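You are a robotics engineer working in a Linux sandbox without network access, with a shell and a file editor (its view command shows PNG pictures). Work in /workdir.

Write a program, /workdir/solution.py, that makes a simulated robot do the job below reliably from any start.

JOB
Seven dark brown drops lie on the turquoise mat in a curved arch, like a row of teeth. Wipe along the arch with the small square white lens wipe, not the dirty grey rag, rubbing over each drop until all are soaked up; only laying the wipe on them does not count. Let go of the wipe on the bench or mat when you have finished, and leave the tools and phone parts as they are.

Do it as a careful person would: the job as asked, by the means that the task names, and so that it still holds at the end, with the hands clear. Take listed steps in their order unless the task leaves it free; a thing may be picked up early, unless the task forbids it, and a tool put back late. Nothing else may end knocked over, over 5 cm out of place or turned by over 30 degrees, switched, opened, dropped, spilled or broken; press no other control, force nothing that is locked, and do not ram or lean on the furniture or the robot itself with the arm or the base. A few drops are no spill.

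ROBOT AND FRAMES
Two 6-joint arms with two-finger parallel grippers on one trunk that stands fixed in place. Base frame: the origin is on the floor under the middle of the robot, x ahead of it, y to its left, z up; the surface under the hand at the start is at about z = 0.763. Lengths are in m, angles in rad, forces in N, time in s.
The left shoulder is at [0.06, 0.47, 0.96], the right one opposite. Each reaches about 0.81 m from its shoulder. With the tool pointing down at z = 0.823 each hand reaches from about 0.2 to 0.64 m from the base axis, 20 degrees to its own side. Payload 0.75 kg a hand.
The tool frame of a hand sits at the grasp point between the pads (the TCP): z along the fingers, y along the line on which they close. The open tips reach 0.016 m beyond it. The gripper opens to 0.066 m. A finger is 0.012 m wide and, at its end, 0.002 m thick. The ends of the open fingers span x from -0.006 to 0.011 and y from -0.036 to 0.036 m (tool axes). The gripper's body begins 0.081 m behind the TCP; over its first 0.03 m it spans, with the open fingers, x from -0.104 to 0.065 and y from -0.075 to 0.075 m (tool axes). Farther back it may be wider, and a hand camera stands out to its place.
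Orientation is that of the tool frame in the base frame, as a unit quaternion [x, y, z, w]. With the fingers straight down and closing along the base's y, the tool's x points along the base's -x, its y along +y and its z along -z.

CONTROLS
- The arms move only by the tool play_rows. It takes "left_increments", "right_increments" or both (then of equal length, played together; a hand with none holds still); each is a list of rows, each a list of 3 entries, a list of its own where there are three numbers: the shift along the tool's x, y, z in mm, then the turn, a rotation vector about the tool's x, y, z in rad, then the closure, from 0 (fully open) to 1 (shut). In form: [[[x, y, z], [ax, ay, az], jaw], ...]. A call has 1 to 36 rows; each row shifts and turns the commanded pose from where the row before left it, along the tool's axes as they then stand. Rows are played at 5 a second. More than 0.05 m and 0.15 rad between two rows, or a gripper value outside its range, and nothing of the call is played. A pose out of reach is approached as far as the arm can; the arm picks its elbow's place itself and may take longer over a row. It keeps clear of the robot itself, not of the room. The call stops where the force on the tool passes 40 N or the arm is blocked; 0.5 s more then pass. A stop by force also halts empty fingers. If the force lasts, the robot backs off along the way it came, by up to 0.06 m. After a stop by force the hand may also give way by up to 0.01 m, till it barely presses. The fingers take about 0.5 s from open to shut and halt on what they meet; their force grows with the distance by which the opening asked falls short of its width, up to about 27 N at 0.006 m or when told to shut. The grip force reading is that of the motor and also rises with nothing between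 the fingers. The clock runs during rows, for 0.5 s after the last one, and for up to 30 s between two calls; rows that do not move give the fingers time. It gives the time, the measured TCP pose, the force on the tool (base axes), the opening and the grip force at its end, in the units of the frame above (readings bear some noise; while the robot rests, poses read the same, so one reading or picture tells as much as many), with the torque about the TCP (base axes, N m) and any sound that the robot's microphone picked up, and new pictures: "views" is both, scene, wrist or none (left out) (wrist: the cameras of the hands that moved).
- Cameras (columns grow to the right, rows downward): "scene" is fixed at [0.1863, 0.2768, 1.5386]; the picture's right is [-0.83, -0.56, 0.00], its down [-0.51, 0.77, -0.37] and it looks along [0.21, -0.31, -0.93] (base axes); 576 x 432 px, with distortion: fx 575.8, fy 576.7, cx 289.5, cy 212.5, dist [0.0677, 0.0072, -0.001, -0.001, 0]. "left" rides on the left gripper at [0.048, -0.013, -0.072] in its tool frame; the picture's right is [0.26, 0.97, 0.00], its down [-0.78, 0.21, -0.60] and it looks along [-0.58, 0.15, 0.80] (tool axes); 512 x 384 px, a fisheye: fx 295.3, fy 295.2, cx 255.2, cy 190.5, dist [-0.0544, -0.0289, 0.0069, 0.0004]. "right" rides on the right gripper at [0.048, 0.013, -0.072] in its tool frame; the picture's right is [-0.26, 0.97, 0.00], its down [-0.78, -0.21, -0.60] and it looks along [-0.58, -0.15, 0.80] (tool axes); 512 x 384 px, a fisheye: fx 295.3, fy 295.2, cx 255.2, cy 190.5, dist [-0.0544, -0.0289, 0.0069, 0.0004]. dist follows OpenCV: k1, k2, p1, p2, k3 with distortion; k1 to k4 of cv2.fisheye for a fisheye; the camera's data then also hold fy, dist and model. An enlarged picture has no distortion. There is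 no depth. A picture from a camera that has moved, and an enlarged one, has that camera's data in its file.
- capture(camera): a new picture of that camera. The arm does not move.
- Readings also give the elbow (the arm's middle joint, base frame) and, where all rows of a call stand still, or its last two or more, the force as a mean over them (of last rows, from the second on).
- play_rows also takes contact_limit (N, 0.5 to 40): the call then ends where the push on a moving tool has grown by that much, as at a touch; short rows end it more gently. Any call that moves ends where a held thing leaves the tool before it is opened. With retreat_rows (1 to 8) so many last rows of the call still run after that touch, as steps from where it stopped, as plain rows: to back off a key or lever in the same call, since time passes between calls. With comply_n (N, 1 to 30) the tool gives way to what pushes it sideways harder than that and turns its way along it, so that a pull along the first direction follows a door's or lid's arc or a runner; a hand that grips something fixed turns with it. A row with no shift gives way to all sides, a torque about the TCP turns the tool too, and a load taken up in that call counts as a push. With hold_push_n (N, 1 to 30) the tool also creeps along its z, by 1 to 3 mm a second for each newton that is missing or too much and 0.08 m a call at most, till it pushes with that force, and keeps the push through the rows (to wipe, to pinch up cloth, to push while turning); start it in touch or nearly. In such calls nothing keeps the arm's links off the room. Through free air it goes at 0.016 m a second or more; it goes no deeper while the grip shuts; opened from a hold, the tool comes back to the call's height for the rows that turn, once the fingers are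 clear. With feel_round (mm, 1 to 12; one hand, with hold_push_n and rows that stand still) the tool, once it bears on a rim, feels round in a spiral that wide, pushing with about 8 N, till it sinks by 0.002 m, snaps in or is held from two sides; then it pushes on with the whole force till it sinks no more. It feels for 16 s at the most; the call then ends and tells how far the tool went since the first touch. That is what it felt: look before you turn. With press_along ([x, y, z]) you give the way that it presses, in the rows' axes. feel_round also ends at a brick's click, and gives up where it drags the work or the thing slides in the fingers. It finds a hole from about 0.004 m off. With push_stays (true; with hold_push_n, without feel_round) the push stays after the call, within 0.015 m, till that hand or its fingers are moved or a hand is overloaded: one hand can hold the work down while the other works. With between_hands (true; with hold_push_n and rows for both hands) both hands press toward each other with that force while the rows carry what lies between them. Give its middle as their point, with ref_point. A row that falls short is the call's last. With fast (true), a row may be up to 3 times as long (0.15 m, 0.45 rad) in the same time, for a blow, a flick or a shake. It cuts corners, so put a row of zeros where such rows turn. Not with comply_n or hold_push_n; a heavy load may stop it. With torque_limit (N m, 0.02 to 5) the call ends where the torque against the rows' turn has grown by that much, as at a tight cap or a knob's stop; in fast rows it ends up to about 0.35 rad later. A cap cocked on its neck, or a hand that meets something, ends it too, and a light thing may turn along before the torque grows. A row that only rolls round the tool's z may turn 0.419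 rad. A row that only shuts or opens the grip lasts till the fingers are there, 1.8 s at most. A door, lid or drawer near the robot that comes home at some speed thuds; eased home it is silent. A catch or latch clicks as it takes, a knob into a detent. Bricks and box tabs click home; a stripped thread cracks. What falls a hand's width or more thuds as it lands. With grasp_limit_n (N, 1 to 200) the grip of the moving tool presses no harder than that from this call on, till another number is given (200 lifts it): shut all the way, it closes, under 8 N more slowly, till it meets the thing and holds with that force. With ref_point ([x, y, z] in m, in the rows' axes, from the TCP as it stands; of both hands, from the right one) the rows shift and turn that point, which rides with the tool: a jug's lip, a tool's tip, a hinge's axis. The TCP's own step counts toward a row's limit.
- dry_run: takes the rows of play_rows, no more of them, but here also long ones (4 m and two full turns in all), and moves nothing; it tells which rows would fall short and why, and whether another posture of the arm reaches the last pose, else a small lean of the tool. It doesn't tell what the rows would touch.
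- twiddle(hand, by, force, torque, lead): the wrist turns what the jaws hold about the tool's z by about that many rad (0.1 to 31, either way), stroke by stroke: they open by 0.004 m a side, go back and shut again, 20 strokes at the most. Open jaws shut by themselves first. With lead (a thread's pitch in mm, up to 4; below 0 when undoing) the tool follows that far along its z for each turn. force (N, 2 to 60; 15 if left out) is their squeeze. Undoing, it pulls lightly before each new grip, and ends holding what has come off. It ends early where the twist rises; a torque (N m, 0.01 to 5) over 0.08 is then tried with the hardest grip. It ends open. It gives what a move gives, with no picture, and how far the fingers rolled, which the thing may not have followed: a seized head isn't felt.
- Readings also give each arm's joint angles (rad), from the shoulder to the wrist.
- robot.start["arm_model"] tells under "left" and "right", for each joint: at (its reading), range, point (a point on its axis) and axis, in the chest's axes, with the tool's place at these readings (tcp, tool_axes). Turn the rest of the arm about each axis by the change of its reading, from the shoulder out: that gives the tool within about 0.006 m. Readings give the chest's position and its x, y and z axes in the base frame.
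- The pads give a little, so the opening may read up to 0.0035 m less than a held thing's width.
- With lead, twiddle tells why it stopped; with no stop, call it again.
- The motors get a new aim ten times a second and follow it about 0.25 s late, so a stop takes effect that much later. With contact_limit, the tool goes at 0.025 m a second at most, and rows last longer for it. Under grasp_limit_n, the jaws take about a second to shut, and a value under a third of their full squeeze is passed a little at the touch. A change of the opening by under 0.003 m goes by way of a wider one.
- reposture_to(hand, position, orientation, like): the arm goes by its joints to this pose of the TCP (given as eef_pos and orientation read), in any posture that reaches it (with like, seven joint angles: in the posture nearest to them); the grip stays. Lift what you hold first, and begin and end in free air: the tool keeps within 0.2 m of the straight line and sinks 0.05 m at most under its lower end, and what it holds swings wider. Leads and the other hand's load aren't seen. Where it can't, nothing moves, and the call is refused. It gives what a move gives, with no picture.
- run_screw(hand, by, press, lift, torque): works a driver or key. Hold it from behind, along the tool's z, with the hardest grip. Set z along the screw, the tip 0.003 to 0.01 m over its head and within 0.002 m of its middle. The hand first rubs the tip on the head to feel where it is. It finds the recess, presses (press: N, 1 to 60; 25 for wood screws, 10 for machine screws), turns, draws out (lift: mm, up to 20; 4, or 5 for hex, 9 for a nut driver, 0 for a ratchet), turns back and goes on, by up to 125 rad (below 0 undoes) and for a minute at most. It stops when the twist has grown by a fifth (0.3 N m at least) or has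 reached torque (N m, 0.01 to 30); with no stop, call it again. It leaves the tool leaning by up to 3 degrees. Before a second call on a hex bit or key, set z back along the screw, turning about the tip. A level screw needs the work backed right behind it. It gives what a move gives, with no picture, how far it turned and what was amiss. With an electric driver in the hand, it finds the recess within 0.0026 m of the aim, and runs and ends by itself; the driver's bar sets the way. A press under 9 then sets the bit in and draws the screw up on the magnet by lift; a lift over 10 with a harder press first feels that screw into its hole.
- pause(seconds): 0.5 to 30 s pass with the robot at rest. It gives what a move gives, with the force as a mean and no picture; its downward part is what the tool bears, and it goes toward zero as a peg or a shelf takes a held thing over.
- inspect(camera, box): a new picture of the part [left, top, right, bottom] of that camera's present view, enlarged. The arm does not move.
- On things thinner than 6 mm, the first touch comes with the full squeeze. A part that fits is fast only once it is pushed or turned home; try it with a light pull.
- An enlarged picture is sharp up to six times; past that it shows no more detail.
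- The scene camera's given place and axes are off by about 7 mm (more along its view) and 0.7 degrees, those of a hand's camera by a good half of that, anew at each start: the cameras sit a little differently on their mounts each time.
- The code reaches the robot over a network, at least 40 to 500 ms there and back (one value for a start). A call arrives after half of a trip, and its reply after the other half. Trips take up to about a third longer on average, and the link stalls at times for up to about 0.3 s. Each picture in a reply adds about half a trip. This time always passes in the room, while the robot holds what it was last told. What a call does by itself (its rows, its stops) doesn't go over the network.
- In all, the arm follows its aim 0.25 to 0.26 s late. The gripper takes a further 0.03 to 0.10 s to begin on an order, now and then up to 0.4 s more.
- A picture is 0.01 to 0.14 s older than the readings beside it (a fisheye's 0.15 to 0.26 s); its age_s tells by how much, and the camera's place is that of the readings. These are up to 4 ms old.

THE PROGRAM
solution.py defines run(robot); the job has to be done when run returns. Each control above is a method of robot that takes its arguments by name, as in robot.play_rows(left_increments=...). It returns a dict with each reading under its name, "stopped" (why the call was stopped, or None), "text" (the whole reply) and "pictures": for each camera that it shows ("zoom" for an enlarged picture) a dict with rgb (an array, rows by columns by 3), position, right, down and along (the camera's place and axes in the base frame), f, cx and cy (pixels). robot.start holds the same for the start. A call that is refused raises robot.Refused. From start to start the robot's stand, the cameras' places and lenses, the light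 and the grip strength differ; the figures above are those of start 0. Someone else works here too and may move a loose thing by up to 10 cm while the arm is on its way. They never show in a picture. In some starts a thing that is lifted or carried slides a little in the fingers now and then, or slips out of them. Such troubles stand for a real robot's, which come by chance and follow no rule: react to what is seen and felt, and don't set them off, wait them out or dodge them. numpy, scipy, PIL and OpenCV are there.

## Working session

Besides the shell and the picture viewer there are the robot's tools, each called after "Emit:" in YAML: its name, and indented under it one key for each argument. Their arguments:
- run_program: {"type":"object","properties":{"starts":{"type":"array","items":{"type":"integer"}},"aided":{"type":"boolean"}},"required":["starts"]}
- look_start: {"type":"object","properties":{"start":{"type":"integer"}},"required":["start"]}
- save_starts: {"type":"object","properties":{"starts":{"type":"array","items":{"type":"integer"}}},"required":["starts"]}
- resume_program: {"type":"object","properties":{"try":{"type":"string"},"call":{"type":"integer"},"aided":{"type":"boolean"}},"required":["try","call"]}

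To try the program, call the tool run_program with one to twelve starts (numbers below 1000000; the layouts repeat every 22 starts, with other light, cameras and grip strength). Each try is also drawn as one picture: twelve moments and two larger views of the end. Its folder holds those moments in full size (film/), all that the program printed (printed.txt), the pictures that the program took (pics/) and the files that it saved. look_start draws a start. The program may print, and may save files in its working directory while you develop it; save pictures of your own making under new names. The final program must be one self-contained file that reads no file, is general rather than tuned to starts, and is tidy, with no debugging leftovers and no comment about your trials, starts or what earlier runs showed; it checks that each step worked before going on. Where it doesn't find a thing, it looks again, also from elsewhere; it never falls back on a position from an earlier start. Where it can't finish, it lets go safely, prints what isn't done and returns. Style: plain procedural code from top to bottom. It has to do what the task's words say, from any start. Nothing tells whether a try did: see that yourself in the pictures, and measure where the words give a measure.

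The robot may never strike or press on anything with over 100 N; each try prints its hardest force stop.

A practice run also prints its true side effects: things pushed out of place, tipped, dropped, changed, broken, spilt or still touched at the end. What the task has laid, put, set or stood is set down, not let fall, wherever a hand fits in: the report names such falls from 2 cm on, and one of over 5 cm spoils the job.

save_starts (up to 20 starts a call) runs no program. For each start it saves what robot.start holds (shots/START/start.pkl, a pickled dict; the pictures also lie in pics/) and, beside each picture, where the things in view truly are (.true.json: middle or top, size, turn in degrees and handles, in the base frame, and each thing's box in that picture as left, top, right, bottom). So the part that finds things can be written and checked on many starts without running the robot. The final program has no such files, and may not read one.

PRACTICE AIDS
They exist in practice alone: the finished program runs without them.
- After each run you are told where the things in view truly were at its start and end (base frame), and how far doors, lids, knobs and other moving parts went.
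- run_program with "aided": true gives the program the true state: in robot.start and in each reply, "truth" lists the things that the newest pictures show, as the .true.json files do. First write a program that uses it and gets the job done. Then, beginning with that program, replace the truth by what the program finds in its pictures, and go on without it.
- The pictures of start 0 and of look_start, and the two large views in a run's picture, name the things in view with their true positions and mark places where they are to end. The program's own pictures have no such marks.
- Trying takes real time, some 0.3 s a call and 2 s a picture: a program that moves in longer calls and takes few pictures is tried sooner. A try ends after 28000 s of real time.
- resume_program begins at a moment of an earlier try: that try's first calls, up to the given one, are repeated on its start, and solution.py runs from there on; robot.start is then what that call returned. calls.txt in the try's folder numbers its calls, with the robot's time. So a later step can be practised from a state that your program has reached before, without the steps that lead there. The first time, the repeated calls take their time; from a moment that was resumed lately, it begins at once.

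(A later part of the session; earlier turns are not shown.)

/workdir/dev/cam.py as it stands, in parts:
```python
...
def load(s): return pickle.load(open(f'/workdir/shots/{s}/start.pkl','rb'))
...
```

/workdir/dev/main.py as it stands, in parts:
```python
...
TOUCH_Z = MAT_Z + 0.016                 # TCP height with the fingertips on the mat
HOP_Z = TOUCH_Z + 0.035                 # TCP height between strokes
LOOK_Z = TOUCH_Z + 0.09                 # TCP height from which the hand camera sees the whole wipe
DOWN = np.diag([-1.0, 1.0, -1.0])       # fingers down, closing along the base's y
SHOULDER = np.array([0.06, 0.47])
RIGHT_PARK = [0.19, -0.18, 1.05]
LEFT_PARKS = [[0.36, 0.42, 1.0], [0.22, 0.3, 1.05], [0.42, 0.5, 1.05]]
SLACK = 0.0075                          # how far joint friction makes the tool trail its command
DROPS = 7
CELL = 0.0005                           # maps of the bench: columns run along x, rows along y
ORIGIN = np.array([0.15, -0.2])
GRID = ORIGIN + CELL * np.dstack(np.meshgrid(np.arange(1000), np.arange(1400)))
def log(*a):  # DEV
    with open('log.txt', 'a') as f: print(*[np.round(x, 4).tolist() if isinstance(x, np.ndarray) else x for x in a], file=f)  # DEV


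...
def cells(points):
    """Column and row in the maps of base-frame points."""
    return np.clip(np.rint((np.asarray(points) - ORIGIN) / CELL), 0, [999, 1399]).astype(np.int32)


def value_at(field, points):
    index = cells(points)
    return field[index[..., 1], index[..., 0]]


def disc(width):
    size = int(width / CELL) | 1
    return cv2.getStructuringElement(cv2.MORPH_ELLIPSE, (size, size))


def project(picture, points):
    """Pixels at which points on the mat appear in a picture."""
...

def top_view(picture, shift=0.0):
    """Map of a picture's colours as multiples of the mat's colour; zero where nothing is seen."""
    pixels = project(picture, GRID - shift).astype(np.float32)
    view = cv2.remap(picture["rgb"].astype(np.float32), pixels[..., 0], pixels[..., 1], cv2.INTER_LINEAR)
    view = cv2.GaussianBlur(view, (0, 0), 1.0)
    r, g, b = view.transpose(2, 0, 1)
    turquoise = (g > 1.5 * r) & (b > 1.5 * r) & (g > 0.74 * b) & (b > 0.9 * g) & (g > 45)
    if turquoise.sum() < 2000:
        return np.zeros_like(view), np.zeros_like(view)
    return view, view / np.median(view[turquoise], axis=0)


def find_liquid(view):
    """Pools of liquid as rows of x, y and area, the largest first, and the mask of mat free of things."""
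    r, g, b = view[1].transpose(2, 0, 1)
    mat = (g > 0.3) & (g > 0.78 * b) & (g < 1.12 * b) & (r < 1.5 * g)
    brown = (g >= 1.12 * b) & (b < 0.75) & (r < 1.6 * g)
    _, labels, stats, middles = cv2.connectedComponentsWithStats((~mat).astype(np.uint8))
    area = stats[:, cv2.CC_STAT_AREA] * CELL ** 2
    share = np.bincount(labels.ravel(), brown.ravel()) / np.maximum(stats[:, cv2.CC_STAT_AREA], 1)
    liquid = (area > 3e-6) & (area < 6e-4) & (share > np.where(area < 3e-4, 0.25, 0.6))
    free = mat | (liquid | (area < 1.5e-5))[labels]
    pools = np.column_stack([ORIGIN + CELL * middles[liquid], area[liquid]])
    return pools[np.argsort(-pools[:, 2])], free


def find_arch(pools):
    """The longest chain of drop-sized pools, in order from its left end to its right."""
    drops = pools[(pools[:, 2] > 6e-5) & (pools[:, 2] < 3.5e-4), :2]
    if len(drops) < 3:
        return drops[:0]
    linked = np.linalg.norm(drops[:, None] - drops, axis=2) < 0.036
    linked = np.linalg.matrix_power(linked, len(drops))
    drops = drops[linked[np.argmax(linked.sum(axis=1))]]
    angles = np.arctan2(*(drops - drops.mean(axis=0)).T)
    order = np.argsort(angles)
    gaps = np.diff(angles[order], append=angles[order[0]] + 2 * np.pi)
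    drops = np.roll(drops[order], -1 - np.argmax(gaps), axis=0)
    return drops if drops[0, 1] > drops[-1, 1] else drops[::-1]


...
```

View /tmp/m.png

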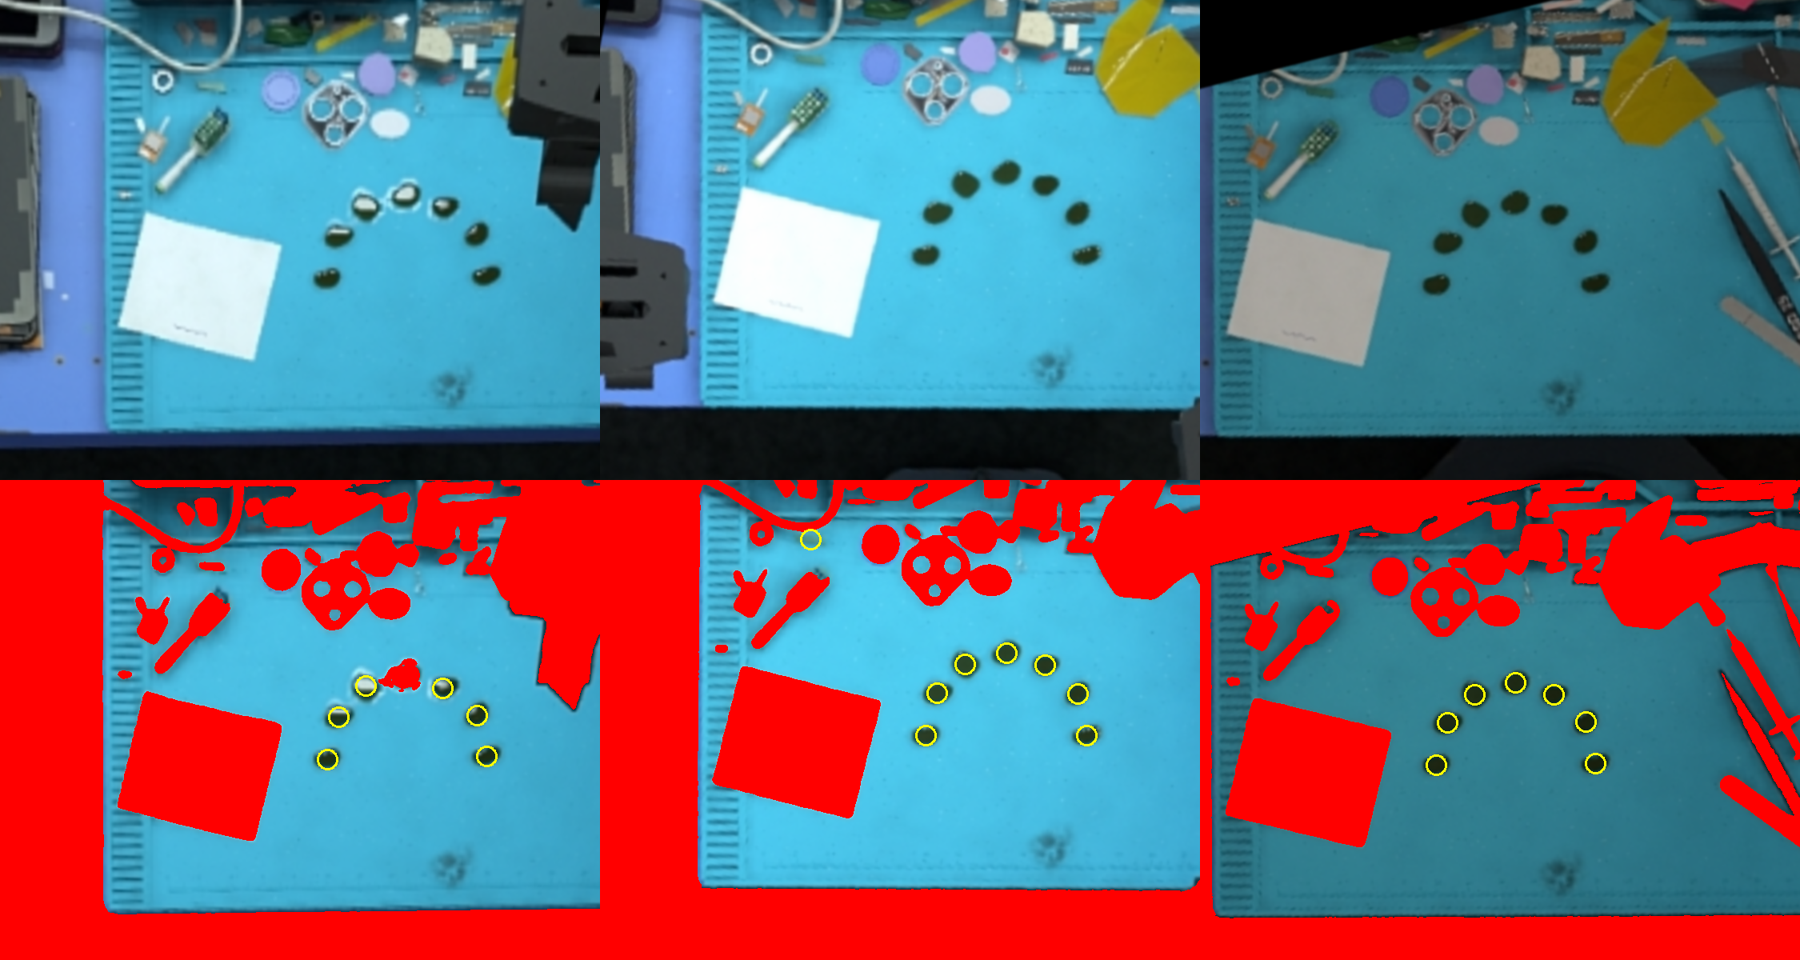

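```bash
cd /workdir; python3 - <<'E'
s=open('dev/main.py').read()
a=s.index('def top_view'); 
s=s[:a]+'''def top_view(picture, shift=0.0):
    """Maps of a picture: where it shows bare mat, liquid, something pale or white, and something dark."""
    pixels = project(picture, GRID - shift).astype(np.float32)
    colours = cv2.remap(picture["rgb"].astype(np.float32), pixels[..., 0], pixels[..., 1], cv2.INTER_LINEAR)
    colours = cv2.GaussianBlur(colours, (0, 0), 1.0)
    red, green, blue = colours.transpose(2, 0, 1)
    turquoise = (np.minimum(green, blue) > 1.5 * red) & (green > 0.74 * blue) & (blue > 0.9 * green) & (green > 45)
    mat_colour = np.median(colours[turquoise], axis=0) if turquoise.any() else np.inf
    r, g, b = (colours / mat_colour).transpose(2, 0, 1)
    liquid = (g > 1.13 * b) & (g < 0.8) & (r * b < 1.3 * g * g)
    pale = (red > 0.78 * blue) & (blue > 0.5 * red) & (r > 1.4)
    return {"mat": (g > 0.3) & (g > 0.78 * b) & (g < 1.13 * b) & (r < 1.5 * g),
            "liquid": liquid, "pale": pale, "white": pale & (g > 0.95),
            "dark": (g < 0.5) & (r > 1.7 * g) & ~liquid}


def blobs(mask, operation, width):
    """Middle, area and convex outline of each patch of a cleaned mask, the largest first."""
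    mask = cv2.morphologyEx(mask.astype(np.uint8), operation, disc(width))
    found = []
    for outline in cv2.findContours(mask, cv2.RETR_EXTERNAL, cv2.CHAIN_APPROX_SIMPLE)[0]:
        hull = cv2.convexHull(outline)
        moments = cv2.moments(hull)
        if moments["m00"] > 0:
            middle = ORIGIN + CELL * np.array([moments["m10"], moments["m01"]]) / moments["m00"]
            found.append((middle, moments["m00"] * CELL ** 2, hull))
    return sorted(found, key=lambda blob: -blob[1])


def find_drops(view):
    """The longest chain of drops with mat around them, in order from its left end to its right."""
    ring = 0.012 * np.array([[np.cos(a), np.sin(a)] for a in np.arange(0, 6.2, 0.2)])
    drops = np.array([middle for middle, area, _ in blobs(view["liquid"], cv2.MORPH_CLOSE, 0.003)
                      if 4e-5 < area < 3e-4 and value_at(view["mat"], middle + ring).mean() > 0.7])
    if len(drops) < 3:
        return np.zeros((0, 2))
    linked = np.linalg.matrix_power(np.linalg.norm(drops[:, None] - drops, axis=2) < 0.055, len(drops))
    drops = drops[linked[np.argmax(linked.sum(axis=1))]]
    angles = np.arctan2(*(drops - drops.mean(axis=0)).T)
    order = np.argsort(angles)
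    gaps = np.diff(angles[order], append=angles[order[0]] + 2 * np.pi)
    drops = np.roll(drops[order], -1 - np.argmax(gaps), axis=0)
    return drops if drops[0, 1] > drops[-1, 1] else drops[::-1]


def find_wipe(view, bench):
    """Middle of the wipe: a white square, or a pale crumpled thing on ground that was clear before."""
    for middle, area, hull in blobs(view["pale"], cv2.MORPH_OPEN, 0.009):
        if not 1.2e-4 < area < 9e-3 or np.linalg.norm(middle - bench["arch"].mean(axis=0)) > 0.25:
            continue
        sides = CELL * np.array(cv2.minAreaRect(hull)[1])
        square = area > max(3.5e-3, 0.8 * sides.prod()) and sides.max() < 1.5 * sides.min()
        if square and value_at(view["white"], middle) or value_at(bench["clear"], middle):
            cv2.fillConvexPoly(bench["clear"], hull, 1)
            return middle
    return None


def scene_view(robot, shift=0.0, around=None):
    """Top view from the scene camera, enlarged round a place if one is given."""
    picture = robot.start["pictures"]["scene"]
    if around is None:
        return top_view(robot.capture(camera="scene")["pictures"]["scene"], shift)
    corners = project(picture, around - shift + 0.115 * np.array([[-1, -1], [-1, 1], [1, -1], [1, 1]]))
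    corners = np.clip(corners, 0, np.array(picture["rgb"].shape[1::-1]) - 1).astype(int)
    box = corners.min(axis=0).tolist() + corners.max(axis=0).tolist()
    return top_view(robot.inspect(camera="scene", box=box)["pictures"]["zoom"], shift)


def hand_view(arm):
    arm["now"] = arm["robot"].pause(seconds=0.5)
    return top_view(arm["robot"].capture(camera="left")["pictures"]["left"])


# ---------------------------------------------------------------- moving

def tcp(arm):
    return np.array(arm["now"][arm["hand"] + "_eef_pos"])


def aim_at_reading(arm):
    arm["aim"] = tcp(arm)
    arm["axes"] = Rotation.from_quat(arm["now"][arm["hand"] + "_orientation"]).as_matrix()


def new_arm(robot, hand):
    arm = {"robot": robot, "hand": hand, "now": robot.start, "jaw": 0.0, "bias": np.zeros(2)}
    aim_at_reading(arm)
    return arm


def play(arm, points, axes=None, **options):
    """Lead the commanded pose through points, one a row; False if the arm did not get through them."""
    turn = np.zeros(3)
    if axes is not None:
        turn = Rotation.from_matrix(arm["axes"].T @ axes).as_rotvec() / len(points)
    rows = []
    for point in points:
        rows.append([(1000 * (point - arm["aim"]) @ arm["axes"]).tolist(), turn.tolist(), arm["jaw"]])
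        arm["aim"] = np.array(point, dtype=float)
        arm["axes"] = arm["axes"] @ Rotation.from_rotvec(turn).as_matrix()
    arm["now"] = arm["robot"].play_rows(**{arm["hand"] + "_increments": rows}, views="none", **options)
    n = arm["now"]; h = arm["hand"]  # DEV
    log("   ", len(rows), options, "t", n["time"], tcp(arm), ((arm["aim"] - tcp(arm)) * 1000).round(), "F", n[h + "_force"], "open", n[h + "_opening"], n[h + "_grasp_force"], n["stopped"] or "", [k for k in n if len(k) > 28 and "allow" not in k] or "")  # DEV
    if arm["now"]["stopped"] or "out of reach" in arm["now"]["text"]:
        aim_at_reading(arm)
        return False
    if "hold_push_n" in options:
        arm["aim"][2] = tcp(arm)[2] - 0.01
    return True


def move(arm, goal, axes=None, step=0.03, within=0.02):
    """Go straight to a pose, and correct until the reading is near enough to it."""
    target = np.array(goal, dtype=float)
    for _ in range(3):
        turn = 0 if axes is None else Rotation.from_matrix(arm["axes"].T @ axes).magnitude()
        count = int(max(np.linalg.norm(target - arm["aim"]) / step, turn / 0.13)) + 1
        if play(arm, np.linspace(arm["aim"], target, count + 1)[1:], axes):
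            if np.linalg.norm(goal - tcp(arm)) < within:
                return True
            target += np.clip(goal - tcp(arm), -0.015, 0.015)
    return False


def rise(arm, height):
    return move(arm, [*arm["aim"][:2], max(height, arm["aim"][2])], step=0.015, within=0.025)


def touch_down(arm, place, push, axes=DOWN):
    """Lower the fingertips onto the mat at a place, until they bear on it."""
    if not (move(arm, [*place, HOP_Z], axes) and move(arm, [*place, TOUCH_Z + 0.002], step=0.012)):
        return False
    for _ in range(4):
        before = tcp(arm)[2]
        play(arm, [arm["aim"]] * 3, hold_push_n=push)
        if tcp(arm)[2] < TOUCH_Z + 0.008 and before - tcp(arm)[2] < 0.002:
            return True
    return False


def spaced(path, count):
    """Evenly spaced points along a path."""
    along = np.concatenate([[0], np.cumsum(np.linalg.norm(np.diff(path, axis=0), axis=1))])
    return np.column_stack([np.interp(np.linspace(0, along[-1], count), along, axis) for axis in path.T])


def unit(vectors):
    return vectors / np.linalg.norm(vectors, axis=-1, keepdims=True)


def slide(arm, path, step):
    """Rub along a path under a light push, in one go, aiming ahead by the slack of the joints."""
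    points = spaced(np.array(path), 40)
    way = unit(np.gradient(points, axis=0))
    outward = unit(points - SHOULDER)
    aims = points + arm["bias"]
    for axis in (outward, outward[:, ::-1] * [-1, 1]):
        aims += SLACK * axis * np.clip(3 * (way * axis).sum(axis=1, keepdims=True), -1, 1)
    aims = np.vstack([arm["aim"][:2], aims])
    count = min(36, int(np.linalg.norm(np.diff(aims, axis=0), axis=1).sum() / step) + 1)
    if not play(arm, [[*aim, arm["aim"][2]] for aim in spaced(aims, count + 1)[1:]], hold_push_n=2):
        return False
    miss = points[-1] - tcp(arm)[:2]
    arm["bias"] = np.clip(arm["bias"] + 0.4 * miss, -0.012, 0.012)
    log("slide miss", (miss * 1000).round(), "bias", (arm["bias"] * 1000).round())  # DEV
    return holding(arm) and np.linalg.norm(miss) < 0.02 and tcp(arm)[2] < TOUCH_Z + 0.01


def holding(arm):
    return arm["jaw"] == 1.0 and 0.0006 < arm["now"]["left_opening"] < 0.015


# ---------------------------------------------------------------- the steps of the job

def study_bench(arm):
    """Find the arch and the clear ground, in the frame in which the arm reads its own place."""
    robot = arm["robot"]
    arch = np.zeros((0, 2))
    for park in LEFT_PARKS:
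        move(arm, park, DOWN)
        picture = robot.capture(camera="scene")["pictures"]["scene"]
        rough = find_drops(top_view(picture))
        if len(rough):
            arch = max(arch, rough, find_drops(scene_view(robot, around=rough.mean(axis=0))), key=len)
        if len(arch) >= DROPS:
            break
    log("arch", arch)  # DEV
    if len(arch) < 4:
        return None

    # The hand camera, low over the drops, tells by how much the scene camera is off.
    for back, height in ((0.005, HOP_Z), (0.03, HOP_Z + 0.02), (-0.02, HOP_Z + 0.04)):
        above = arch.mean(axis=0) - [back, 0]
        move(arm, [*above, LOOK_Z + 0.04])
        move(arm, [*above, height], step=0.02)
        seen = find_drops(hand_view(arm))
        pairs = (seen[:, None] - arch).reshape(-1, 2)
        agree = np.linalg.norm(pairs[:, None] - pairs, axis=2) < 0.007
        if len(pairs) and agree.sum(axis=1).max() >= 4:
            break
    else:
        return None
    shift = np.median(pairs[agree[np.argmax(agree.sum(axis=1))]], axis=0)
    log("seen", seen, "shift", shift, "from", agree.sum(axis=1).max())  # DEV

    view = top_view(picture, shift)
    clear = cv2.morphologyEx(view["mat"].astype(np.uint8), cv2.MORPH_CLOSE, disc(0.003))
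    wet = np.zeros_like(clear)
    cv2.polylines(wet, [cells(arch + shift)], False, 1, int(0.028 / CELL))
    bench = {"arch": arch + shift, "shift": shift, "clear": clear | wet, "wet": wet}
    bench["wipe"] = find_wipe(view, bench)
    return bench


def hover_over_wipe(arm, bench):
    """Bring the hand over the wipe and see that it is there; look for it afresh where it is not."""
    for park in [None] + LEFT_PARKS:
        if park is not None:
            move(arm, [*arm["aim"][:2], max(arm["aim"][2], LOOK_Z + 0.06)])
            move(arm, park, DOWN)
            bench["wipe"] = find_wipe(scene_view(arm["robot"], bench["shift"]), bench)
        for _ in range(3):
            if bench["wipe"] is None:
                break
            move(arm, [*bench["wipe"] + [0.005, 0], LOOK_Z], DOWN)
            seen = find_wipe(hand_view(arm), bench)
            log("wipe", bench["wipe"], "hand camera", seen)  # DEV
            if seen is not None and np.linalg.norm(seen - bench["wipe"]) < 0.016:
                return True
            bench["wipe"] = seen
    return False


def pick_up_wipe(arm, bench):
    """Pinch up a fold of the wipe. Both fingertips must bear on it, so each new try leans the hand anew."""
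    for lean in (0, 0.05, -0.05, 0.09, -0.09, 0.025, -0.025, 0):
        arm["jaw"] = 0.0
        rise(arm, LOOK_Z)
        if not hover_over_wipe(arm, bench):
            return False
        arm["jaw"] = 0.3
        grip = bench["wipe"] + [0.004, -0.004]
        if touch_down(arm, grip, 4, DOWN @ Rotation.from_rotvec([lean, 0, 0]).as_matrix()):
            arm["jaw"] = 1.0
            play(arm, [arm["aim"]] * 3)
            rise(arm, HOP_Z)
            log("PINCH", lean, holding(arm), arm["now"]["left_opening"], arm["now"]["left_grasp_force"])  # DEV
            if holding(arm):
                return True
    return False
'''
open('dev/main.py','w').write(s)
E
cat > dev/t_see.py <<'E'
import sys,pickle,json,glob,time; sys.path.insert(0,'/workdir/dev')
from main import *
np.set_printoptions(precision=1,suppress=True,linewidth=200)
for s in range(40):
    r=pickle.load(open(f'/workdir/shots/{s}/start.pkl','rb'))
    t=json.load(open(glob.glob(f'/workdir/shots/{s}/pics/*scene*.true.json')[0]))['things']
    w=np.array([x['centre'] for x in t if x['name']=='lens wipe'][0][:2])
    t0=time.time(); v=top_view(r['pictures']['scene']); A=find_drops(v)
    W=find_wipe(v,dict(arch=A,clear=np.zeros(v['mat'].shape,np.uint8)))
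    print(s,len(A),(A.mean(0)-w-[0.0314,-0.1273])*1000,None if W is None else (W-w)*1000, bool(np.all(np.diff(A[:,1])<0)),end=' | ')
E
python3 dev/t_see.py
cat > dev/r1.py <<'E'
def run(robot):
    move(new_arm(robot, "right"), RIGHT_PARK)
    arm = new_arm(robot, "left")
    bench = study_bench(arm)
    log("picked", pick_up_wipe(arm, bench))
    look = [bench["arch"][:, 0].mean() - 0.035, bench["arch"][0, 1] + 0.085, 0.85]
    move(arm, look, Rotation.from_rotvec([-0.7, 0, 0]).as_matrix() @ DOWN)
    scene_view(robot, bench["shift"], bench["arch"].mean(axis=0) - [0.02, 0]); robot.capture(camera="left")
E
cat dev/main.py dev/r1.py > solution.py
```

```text
0 7 [5.5 5. ] [5.6 4.7] True | 1 7 [ 11.4 -14.5] [ 12.1 -10.9] True | 2 7 [15.2 12.1] [14.2 13.9] True | 3 7 [ 11.1 -17. ] [ 10.8 -13. ] True | 4 7 [-0.4 13. ] [ 0.2 15.7] True | 5 7 [ 5.6 -7.2] [ 5.4 -4.4] True | 6 7 [-4.7  0.5] [-3.5  1.6] True | 7 7 [-6.5  3.7] [-5.4  5.9] True | 8 7 [2.1 2.8] [3.1 4.6] True | 9 7 [19.   7.9] [19.8 12.8] True | 10 7 [-8.2 -7.7] [-8.1 -4.8] True | 11 7 [ 4.1 -0.5] [3.9 1.3] True | 12 7 [ 1.1 -7.9] [-0.4 -3.3] True | 13 7 [ 18.4 -12.3] [19.4 -8.9] True | 14 7 [ 4.  -3.2] [ 5.  -1.2] True | 15 7 [ -8.6 -15.8] [ -8.6 -13.2] True | 16 7 [6.2 5.5] [ 4.5 10.1] True | 17 7 [-2.8  0.8] [-3.   0.8] True | 18 7 [ -7.2 -10.2] [-8.4 -7.9] True | 19 7 [-13.3   7.8] [-11.3   9.7] True | 20 5 [21.3 22.4] [13.2  6.7] True | 21 7 [-11.4  -5.2] [-10.7  -2.7] True | 22 7 [19.2  2.2] [16.9  5.5] True | 23 7 [4.1 5.1] [4.4 9.6] True | 24 7 [ 3.6 -0.4] [5.1 6.2] True | 25 7 [-2.2 -8.5] [-0.8 -4. ] True | 26 7 [ -3.4 -11.5] [-6.1 -8.3] True | 27 7 [-11.9   5.7] [-11.4   8.3] True | 28 7 [-3.2 -6.9] [-3.9 -4.7] True | 29 7 [ 0.1 -3.5] [-1.9 -0.8] True | 30 7 [11.6 -2. ] [ 8.7 -0.1] True | 31 7 [ -3.8 -17.3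] [ -4.5 -15. ] True | 32 7 [5.6 4.7] [6.9 7.2] True | 33 6 [17.5 -0.4] [14.2 -3.8] True | 34 7 [-11.6   7.8] [-10.8   9.6] True | 35 7 [-1.5  0.3] [-2.8  2.3] True | 36 7 [ 4.1 -5.9] [ 4.1 -4.8] True | 37 4 [ 4.2 30.5] [1.9 4.9] True | 38 7 [ -0.  -10.1] [ 1.8 -6.7] True | 39 7 [ 3.7 11.3] [ 3.8 15.1] True | 
```

```bash
cd /workdir && ls dev runs | head -80 && cat dev/main.py && cat dev/r1.py
```

```text
dev:
base.py
cam.py
chase.py
core.py
e1.py
e10.py
e11.py
e12.py
e2.py
e3.py
e4.py
e5.py
e6.py
e7.py
e8.py
e9.py
enh.py
exp.py
left.py
main.py
mk.py
mont.py
pnp.py
r1.py
t_see.py
tint.py
vis.py

runs:
003_start0
004_start0
005_start0
005_start1
005_start2
006_start1
006_start10
006_start11
006_start2
006_start5
006_start7
007_start2
008_start2
009_start0
009_start1
009_start2
009_start7
010_start2
011_start2
012_start0
012_start1
012_start2
013_start2
014_start2
015_start1
015_start2
015_start7
016_start1
017_start2
018_start2
"""Wipe the arch of drops off the repair mat with the white lens wipe (left hand)."""
import cv2
import numpy as np
from scipy.spatial.transform import Rotation

MAT_Z = 0.763
TOUCH_Z = MAT_Z + 0.016                 # TCP height with the fingertips on the mat
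HOP_Z = TOUCH_Z + 0.035                 # TCP height between strokes
LOOK_Z = TOUCH_Z + 0.09                 # TCP height from which the hand camera sees the whole wipe
DOWN = np.diag([-1.0, 1.0, -1.0])       # fingers down, closing along the base's y
SHOULDER = np.array([0.06, 0.47])
RIGHT_PARK = [0.19, -0.18, 1.05]
LEFT_PARKS = [[0.36, 0.42, 1.0], [0.22, 0.3, 1.05], [0.42, 0.5, 1.05]]
SLACK = 0.0075                          # how far joint friction makes the tool trail its command
DROPS = 7

CELL = 0.0005                           # maps of the bench: columns run along x, rows along y
ORIGIN = np.array([0.15, -0.2])
GRID = ORIGIN + CELL * np.dstack(np.meshgrid(np.arange(1000), np.arange(1400)))
def log(*a):  # DEV
    with open('log.txt', 'a') as f: print(*[np.round(x, 4).tolist() if isinstance(x, np.ndarray) else x for x in a], file=f)  # DEV


# ---------------------------------------------------------------- seeing

def cells(points):
    """Column and row in the maps of base-frame points."""
    return np.clip(np.rint((np.asarray(points) - ORIGIN) / CELL), 0, [999, 1399]).astype(np.int32)


def value_at(field, points):
    index = cells(points)
    return field[index[..., 1], index[..., 0]]


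def disc(width):
    size = int(width / CELL) | 1
    return cv2.getStructuringElement(cv2.MORPH_ELLIPSE, (size, size))


def project(picture, points):
    """Pixels at which points on the mat appear in a picture."""
    rays = np.concatenate([points, np.full_like(points[..., :1], MAT_Z)], -1) - picture["position"]
    x, y, z = (rays @ np.asarray(picture[axis]) for axis in ("right", "down", "along"))
    radius = np.maximum(np.hypot(x, y), 1e-9)
    angle = np.minimum(np.arctan2(radius, z), 1.2)
    k = picture.get("dist")
    if picture.get("model") == "fisheye":
        bent = angle * np.polyval([*k[::-1], 1], angle ** 2)
    elif k is not None:
        bent = np.tan(angle) * np.polyval([k[4], k[1], k[0], 1], np.tan(angle) ** 2)
    else:
        bent = np.tan(angle)
    return np.stack([picture["cx"] + picture["f"] * bent * x / radius,
                     picture["cy"] + picture.get("fy", picture["f"]) * bent * y / radius], -1)


def top_view(picture, shift=0.0):
    """Maps of a picture: where it shows bare mat, liquid, something pale or white, and something dark."""
    pixels = project(picture, GRID - shift).astype(np.float32)
    colours = cv2.remap(picture["rgb"].astype(np.float32), pixels[..., 0], pixels[..., 1], cv2.INTER_LINEAR)
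    colours = cv2.GaussianBlur(colours, (0, 0), 1.0)
    red, green, blue = colours.transpose(2, 0, 1)
    turquoise = (np.minimum(green, blue) > 1.5 * red) & (green > 0.74 * blue) & (blue > 0.9 * green) & (green > 45)
    mat_colour = np.median(colours[turquoise], axis=0) if turquoise.any() else np.inf
    r, g, b = (colours / mat_colour).transpose(2, 0, 1)
    liquid = (g > 1.13 * b) & (g < 0.8) & (r * b < 1.3 * g * g)
    pale = (red > 0.78 * blue) & (blue > 0.5 * red) & (r > 1.4)
    return {"mat": (g > 0.3) & (g > 0.78 * b) & (g < 1.13 * b) & (r < 1.5 * g),
            "liquid": liquid, "pale": pale, "white": pale & (g > 0.95),
            "dark": (g < 0.5) & (r > 1.7 * g) & ~liquid}


def blobs(mask, operation, width):
    """Middle, area and convex outline of each patch of a cleaned mask, the largest first."""
    mask = cv2.morphologyEx(mask.astype(np.uint8), operation, disc(width))
    found = []
    for outline in cv2.findContours(mask, cv2.RETR_EXTERNAL, cv2.CHAIN_APPROX_SIMPLE)[0]:
        hull = cv2.convexHull(outline)
        moments = cv2.moments(hull)
        if moments["m00"] > 0:
            middle = ORIGIN + CELL * np.array([moments["m10"], moments["m01"]]) / moments["m00"]
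            found.append((middle, moments["m00"] * CELL ** 2, hull))
    return sorted(found, key=lambda blob: -blob[1])


def find_drops(view):
    """The longest chain of drops with mat around them, in order from its left end to its right."""
    ring = 0.012 * np.array([[np.cos(a), np.sin(a)] for a in np.arange(0, 6.2, 0.2)])
    drops = np.array([middle for middle, area, _ in blobs(view["liquid"], cv2.MORPH_CLOSE, 0.003)
                      if 4e-5 < area < 3e-4 and value_at(view["mat"], middle + ring).mean() > 0.7])
    if len(drops) < 3:
        return np.zeros((0, 2))
    linked = np.linalg.matrix_power(np.linalg.norm(drops[:, None] - drops, axis=2) < 0.055, len(drops))
    drops = drops[linked[np.argmax(linked.sum(axis=1))]]
    angles = np.arctan2(*(drops - drops.mean(axis=0)).T)
    order = np.argsort(angles)
    gaps = np.diff(angles[order], append=angles[order[0]] + 2 * np.pi)
    drops = np.roll(drops[order], -1 - np.argmax(gaps), axis=0)
    return drops if drops[0, 1] > drops[-1, 1] else drops[::-1]


def find_wipe(view, bench):
    """Middle of the wipe: a white square, or a pale crumpled thing on ground that was clear before."""
    for middle, area, hull in blobs(view["pale"], cv2.MORPH_OPEN, 0.009):
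        if not 1.2e-4 < area < 9e-3 or np.linalg.norm(middle - bench["arch"].mean(axis=0)) > 0.25:
            continue
        sides = CELL * np.array(cv2.minAreaRect(hull)[1])
        square = area > max(3.5e-3, 0.8 * sides.prod()) and sides.max() < 1.5 * sides.min()
        if square and value_at(view["white"], middle) or value_at(bench["clear"], middle):
            cv2.fillConvexPoly(bench["clear"], hull, 1)
            return middle
    return None


def scene_view(robot, shift=0.0, around=None):
    """Top view from the scene camera, enlarged round a place if one is given."""
    picture = robot.start["pictures"]["scene"]
    if around is None:
        return top_view(robot.capture(camera="scene")["pictures"]["scene"], shift)
    corners = project(picture, around - shift + 0.115 * np.array([[-1, -1], [-1, 1], [1, -1], [1, 1]]))
    corners = np.clip(corners, 0, np.array(picture["rgb"].shape[1::-1]) - 1).astype(int)
    box = corners.min(axis=0).tolist() + corners.max(axis=0).tolist()
    return top_view(robot.inspect(camera="scene", box=box)["pictures"]["zoom"], shift)


def hand_view(arm):
    arm["now"] = arm["robot"].pause(seconds=0.5)
    return top_view(arm["robot"].capture(camera="left")["pictures"]["left"])


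# ---------------------------------------------------------------- moving

def tcp(arm):
    return np.array(arm["now"][arm["hand"] + "_eef_pos"])


def aim_at_reading(arm):
    arm["aim"] = tcp(arm)
    arm["axes"] = Rotation.from_quat(arm["now"][arm["hand"] + "_orientation"]).as_matrix()


def new_arm(robot, hand):
    arm = {"robot": robot, "hand": hand, "now": robot.start, "jaw": 0.0, "bias": np.zeros(2)}
    aim_at_reading(arm)
    return arm


def play(arm, points, axes=None, **options):
    """Lead the commanded pose through points, one a row; False if the arm did not get through them."""
    turn = np.zeros(3)
    if axes is not None:
        turn = Rotation.from_matrix(arm["axes"].T @ axes).as_rotvec() / len(points)
    rows = []
    for point in points:
        rows.append([(1000 * (point - arm["aim"]) @ arm["axes"]).tolist(), turn.tolist(), arm["jaw"]])
        arm["aim"] = np.array(point, dtype=float)
        arm["axes"] = arm["axes"] @ Rotation.from_rotvec(turn).as_matrix()
    arm["now"] = arm["robot"].play_rows(**{arm["hand"] + "_increments": rows}, views="none", **options)
    n = arm["now"]; h = arm["hand"]  # DEV
    log("   ", len(rows), options, "t", n["time"], tcp(arm), ((arm["aim"] - tcp(arm)) * 1000).round(), "F", n[h + "_force"], "open", n[h + "_opening"], n[h + "_grasp_force"], n["stopped"] or "", [k for k in n if len(k) > 28 and "allow" not in k] or "")  # DEV
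    if arm["now"]["stopped"] or "out of reach" in arm["now"]["text"]:
        aim_at_reading(arm)
        return False
    if "hold_push_n" in options:
        arm["aim"][2] = tcp(arm)[2] - 0.01
    return True


def move(arm, goal, axes=None, step=0.03, within=0.02):
    """Go straight to a pose, and correct until the reading is near enough to it."""
    target = np.array(goal, dtype=float)
    for _ in range(3):
        turn = 0 if axes is None else Rotation.from_matrix(arm["axes"].T @ axes).magnitude()
        count = int(max(np.linalg.norm(target - arm["aim"]) / step, turn / 0.13)) + 1
        if play(arm, np.linspace(arm["aim"], target, count + 1)[1:], axes):
            if np.linalg.norm(goal - tcp(arm)) < within:
                return True
            target += np.clip(goal - tcp(arm), -0.015, 0.015)
    return False


def rise(arm, height):
    return move(arm, [*arm["aim"][:2], max(height, arm["aim"][2])], step=0.015, within=0.025)


def touch_down(arm, place, push, axes=DOWN):
    """Lower the fingertips onto the mat at a place, until they bear on it."""
    if not (move(arm, [*place, HOP_Z], axes) and move(arm, [*place, TOUCH_Z + 0.002], step=0.012)):
        return False
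    for _ in range(4):
        before = tcp(arm)[2]
        play(arm, [arm["aim"]] * 3, hold_push_n=push)
        if tcp(arm)[2] < TOUCH_Z + 0.008 and before - tcp(arm)[2] < 0.002:
            return True
    return False


def spaced(path, count):
    """Evenly spaced points along a path."""
    along = np.concatenate([[0], np.cumsum(np.linalg.norm(np.diff(path, axis=0), axis=1))])
    return np.column_stack([np.interp(np.linspace(0, along[-1], count), along, axis) for axis in path.T])


def unit(vectors):
    return vectors / np.linalg.norm(vectors, axis=-1, keepdims=True)


def slide(arm, path, step):
    """Rub along a path under a light push, in one go, aiming ahead by the slack of the joints."""
    points = spaced(np.array(path), 40)
    way = unit(np.gradient(points, axis=0))
    outward = unit(points - SHOULDER)
    aims = points + arm["bias"]
    for axis in (outward, outward[:, ::-1] * [-1, 1]):
        aims += SLACK * axis * np.clip(3 * (way * axis).sum(axis=1, keepdims=True), -1, 1)
    aims = np.vstack([arm["aim"][:2], aims])
    count = min(36, int(np.linalg.norm(np.diff(aims, axis=0), axis=1).sum() / step) + 1)
    if not play(arm, [[*aim, arm["aim"][2]] for aim in spaced(aims, count + 1)[1:]], hold_push_n=2):
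        return False
    miss = points[-1] - tcp(arm)[:2]
    arm["bias"] = np.clip(arm["bias"] + 0.4 * miss, -0.012, 0.012)
    log("slide miss", (miss * 1000).round(), "bias", (arm["bias"] * 1000).round())  # DEV
    return holding(arm) and np.linalg.norm(miss) < 0.02 and tcp(arm)[2] < TOUCH_Z + 0.01


def holding(arm):
    return arm["jaw"] == 1.0 and 0.0006 < arm["now"]["left_opening"] < 0.015


# ---------------------------------------------------------------- the steps of the job

def study_bench(arm):
    """Find the arch and the clear ground, in the frame in which the arm reads its own place."""
    robot = arm["robot"]
    arch = np.zeros((0, 2))
    for park in LEFT_PARKS:
        move(arm, park, DOWN)
        picture = robot.capture(camera="scene")["pictures"]["scene"]
        rough = find_drops(top_view(picture))
        if len(rough):
            arch = max(arch, rough, find_drops(scene_view(robot, around=rough.mean(axis=0))), key=len)
        if len(arch) >= DROPS:
            break
    log("arch", arch)  # DEV
    if len(arch) < 4:
        return None

    # The hand camera, low over the drops, tells by how much the scene camera is off.
    for back, height in ((0.005, HOP_Z), (0.03, HOP_Z + 0.02), (-0.02, HOP_Z + 0.04)):
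        above = arch.mean(axis=0) - [back, 0]
        move(arm, [*above, LOOK_Z + 0.04])
        move(arm, [*above, height], step=0.02)
        seen = find_drops(hand_view(arm))
        pairs = (seen[:, None] - arch).reshape(-1, 2)
        agree = np.linalg.norm(pairs[:, None] - pairs, axis=2) < 0.007
        if len(pairs) and agree.sum(axis=1).max() >= 4:
            break
    else:
        return None
    shift = np.median(pairs[agree[np.argmax(agree.sum(axis=1))]], axis=0)
    log("seen", seen, "shift", shift, "from", agree.sum(axis=1).max())  # DEV

    view = top_view(picture, shift)
    clear = cv2.morphologyEx(view["mat"].astype(np.uint8), cv2.MORPH_CLOSE, disc(0.003))
    wet = np.zeros_like(clear)
    cv2.polylines(wet, [cells(arch + shift)], False, 1, int(0.028 / CELL))
    bench = {"arch": arch + shift, "shift": shift, "clear": clear | wet, "wet": wet}
    bench["wipe"] = find_wipe(view, bench)
    return bench


def hover_over_wipe(arm, bench):
    """Bring the hand over the wipe and see that it is there; look for it afresh where it is not."""
    for park in [None] + LEFT_PARKS:
        if park is not None:
            move(arm, [*arm["aim"][:2], max(arm["aim"][2], LOOK_Z + 0.06)])
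            move(arm, park, DOWN)
            bench["wipe"] = find_wipe(scene_view(arm["robot"], bench["shift"]), bench)
        for _ in range(3):
            if bench["wipe"] is None:
                break
            move(arm, [*bench["wipe"] + [0.005, 0], LOOK_Z], DOWN)
            seen = find_wipe(hand_view(arm), bench)
            log("wipe", bench["wipe"], "hand camera", seen)  # DEV
            if seen is not None and np.linalg.norm(seen - bench["wipe"]) < 0.016:
                return True
            bench["wipe"] = seen
    return False


def pick_up_wipe(arm, bench):
    """Pinch up a fold of the wipe. Both fingertips must bear on it, so each new try leans the hand anew."""
    for lean in (0, 0.05, -0.05, 0.09, -0.09, 0.025, -0.025, 0):
        arm["jaw"] = 0.0
        rise(arm, LOOK_Z)
        if not hover_over_wipe(arm, bench):
            return False
        arm["jaw"] = 0.3
        grip = bench["wipe"] + [0.004, -0.004]
        if touch_down(arm, grip, 4, DOWN @ Rotation.from_rotvec([lean, 0, 0]).as_matrix()):
            arm["jaw"] = 1.0
            play(arm, [arm["aim"]] * 3)
            rise(arm, HOP_Z)
            log("PINCH", lean, holding(arm), arm["now"]["left_opening"], arm["now"]["left_grasp_force"])  # DEV
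            if holding(arm):
                return True
    return False
def run(robot):
    move(new_arm(robot, "right"), RIGHT_PARK)
    arm = new_arm(robot, "left")
    bench = study_bench(arm)
    log("picked", pick_up_wipe(arm, bench))
    look = [bench["arch"][:, 0].mean() - 0.035, bench["arch"][0, 1] + 0.085, 0.85]
    move(arm, look, Rotation.from_rotvec([-0.7, 0, 0]).as_matrix() @ DOWN)
    scene_view(robot, bench["shift"], bench["arch"].mean(axis=0) - [0.02, 0]); robot.capture(camera="left")
```

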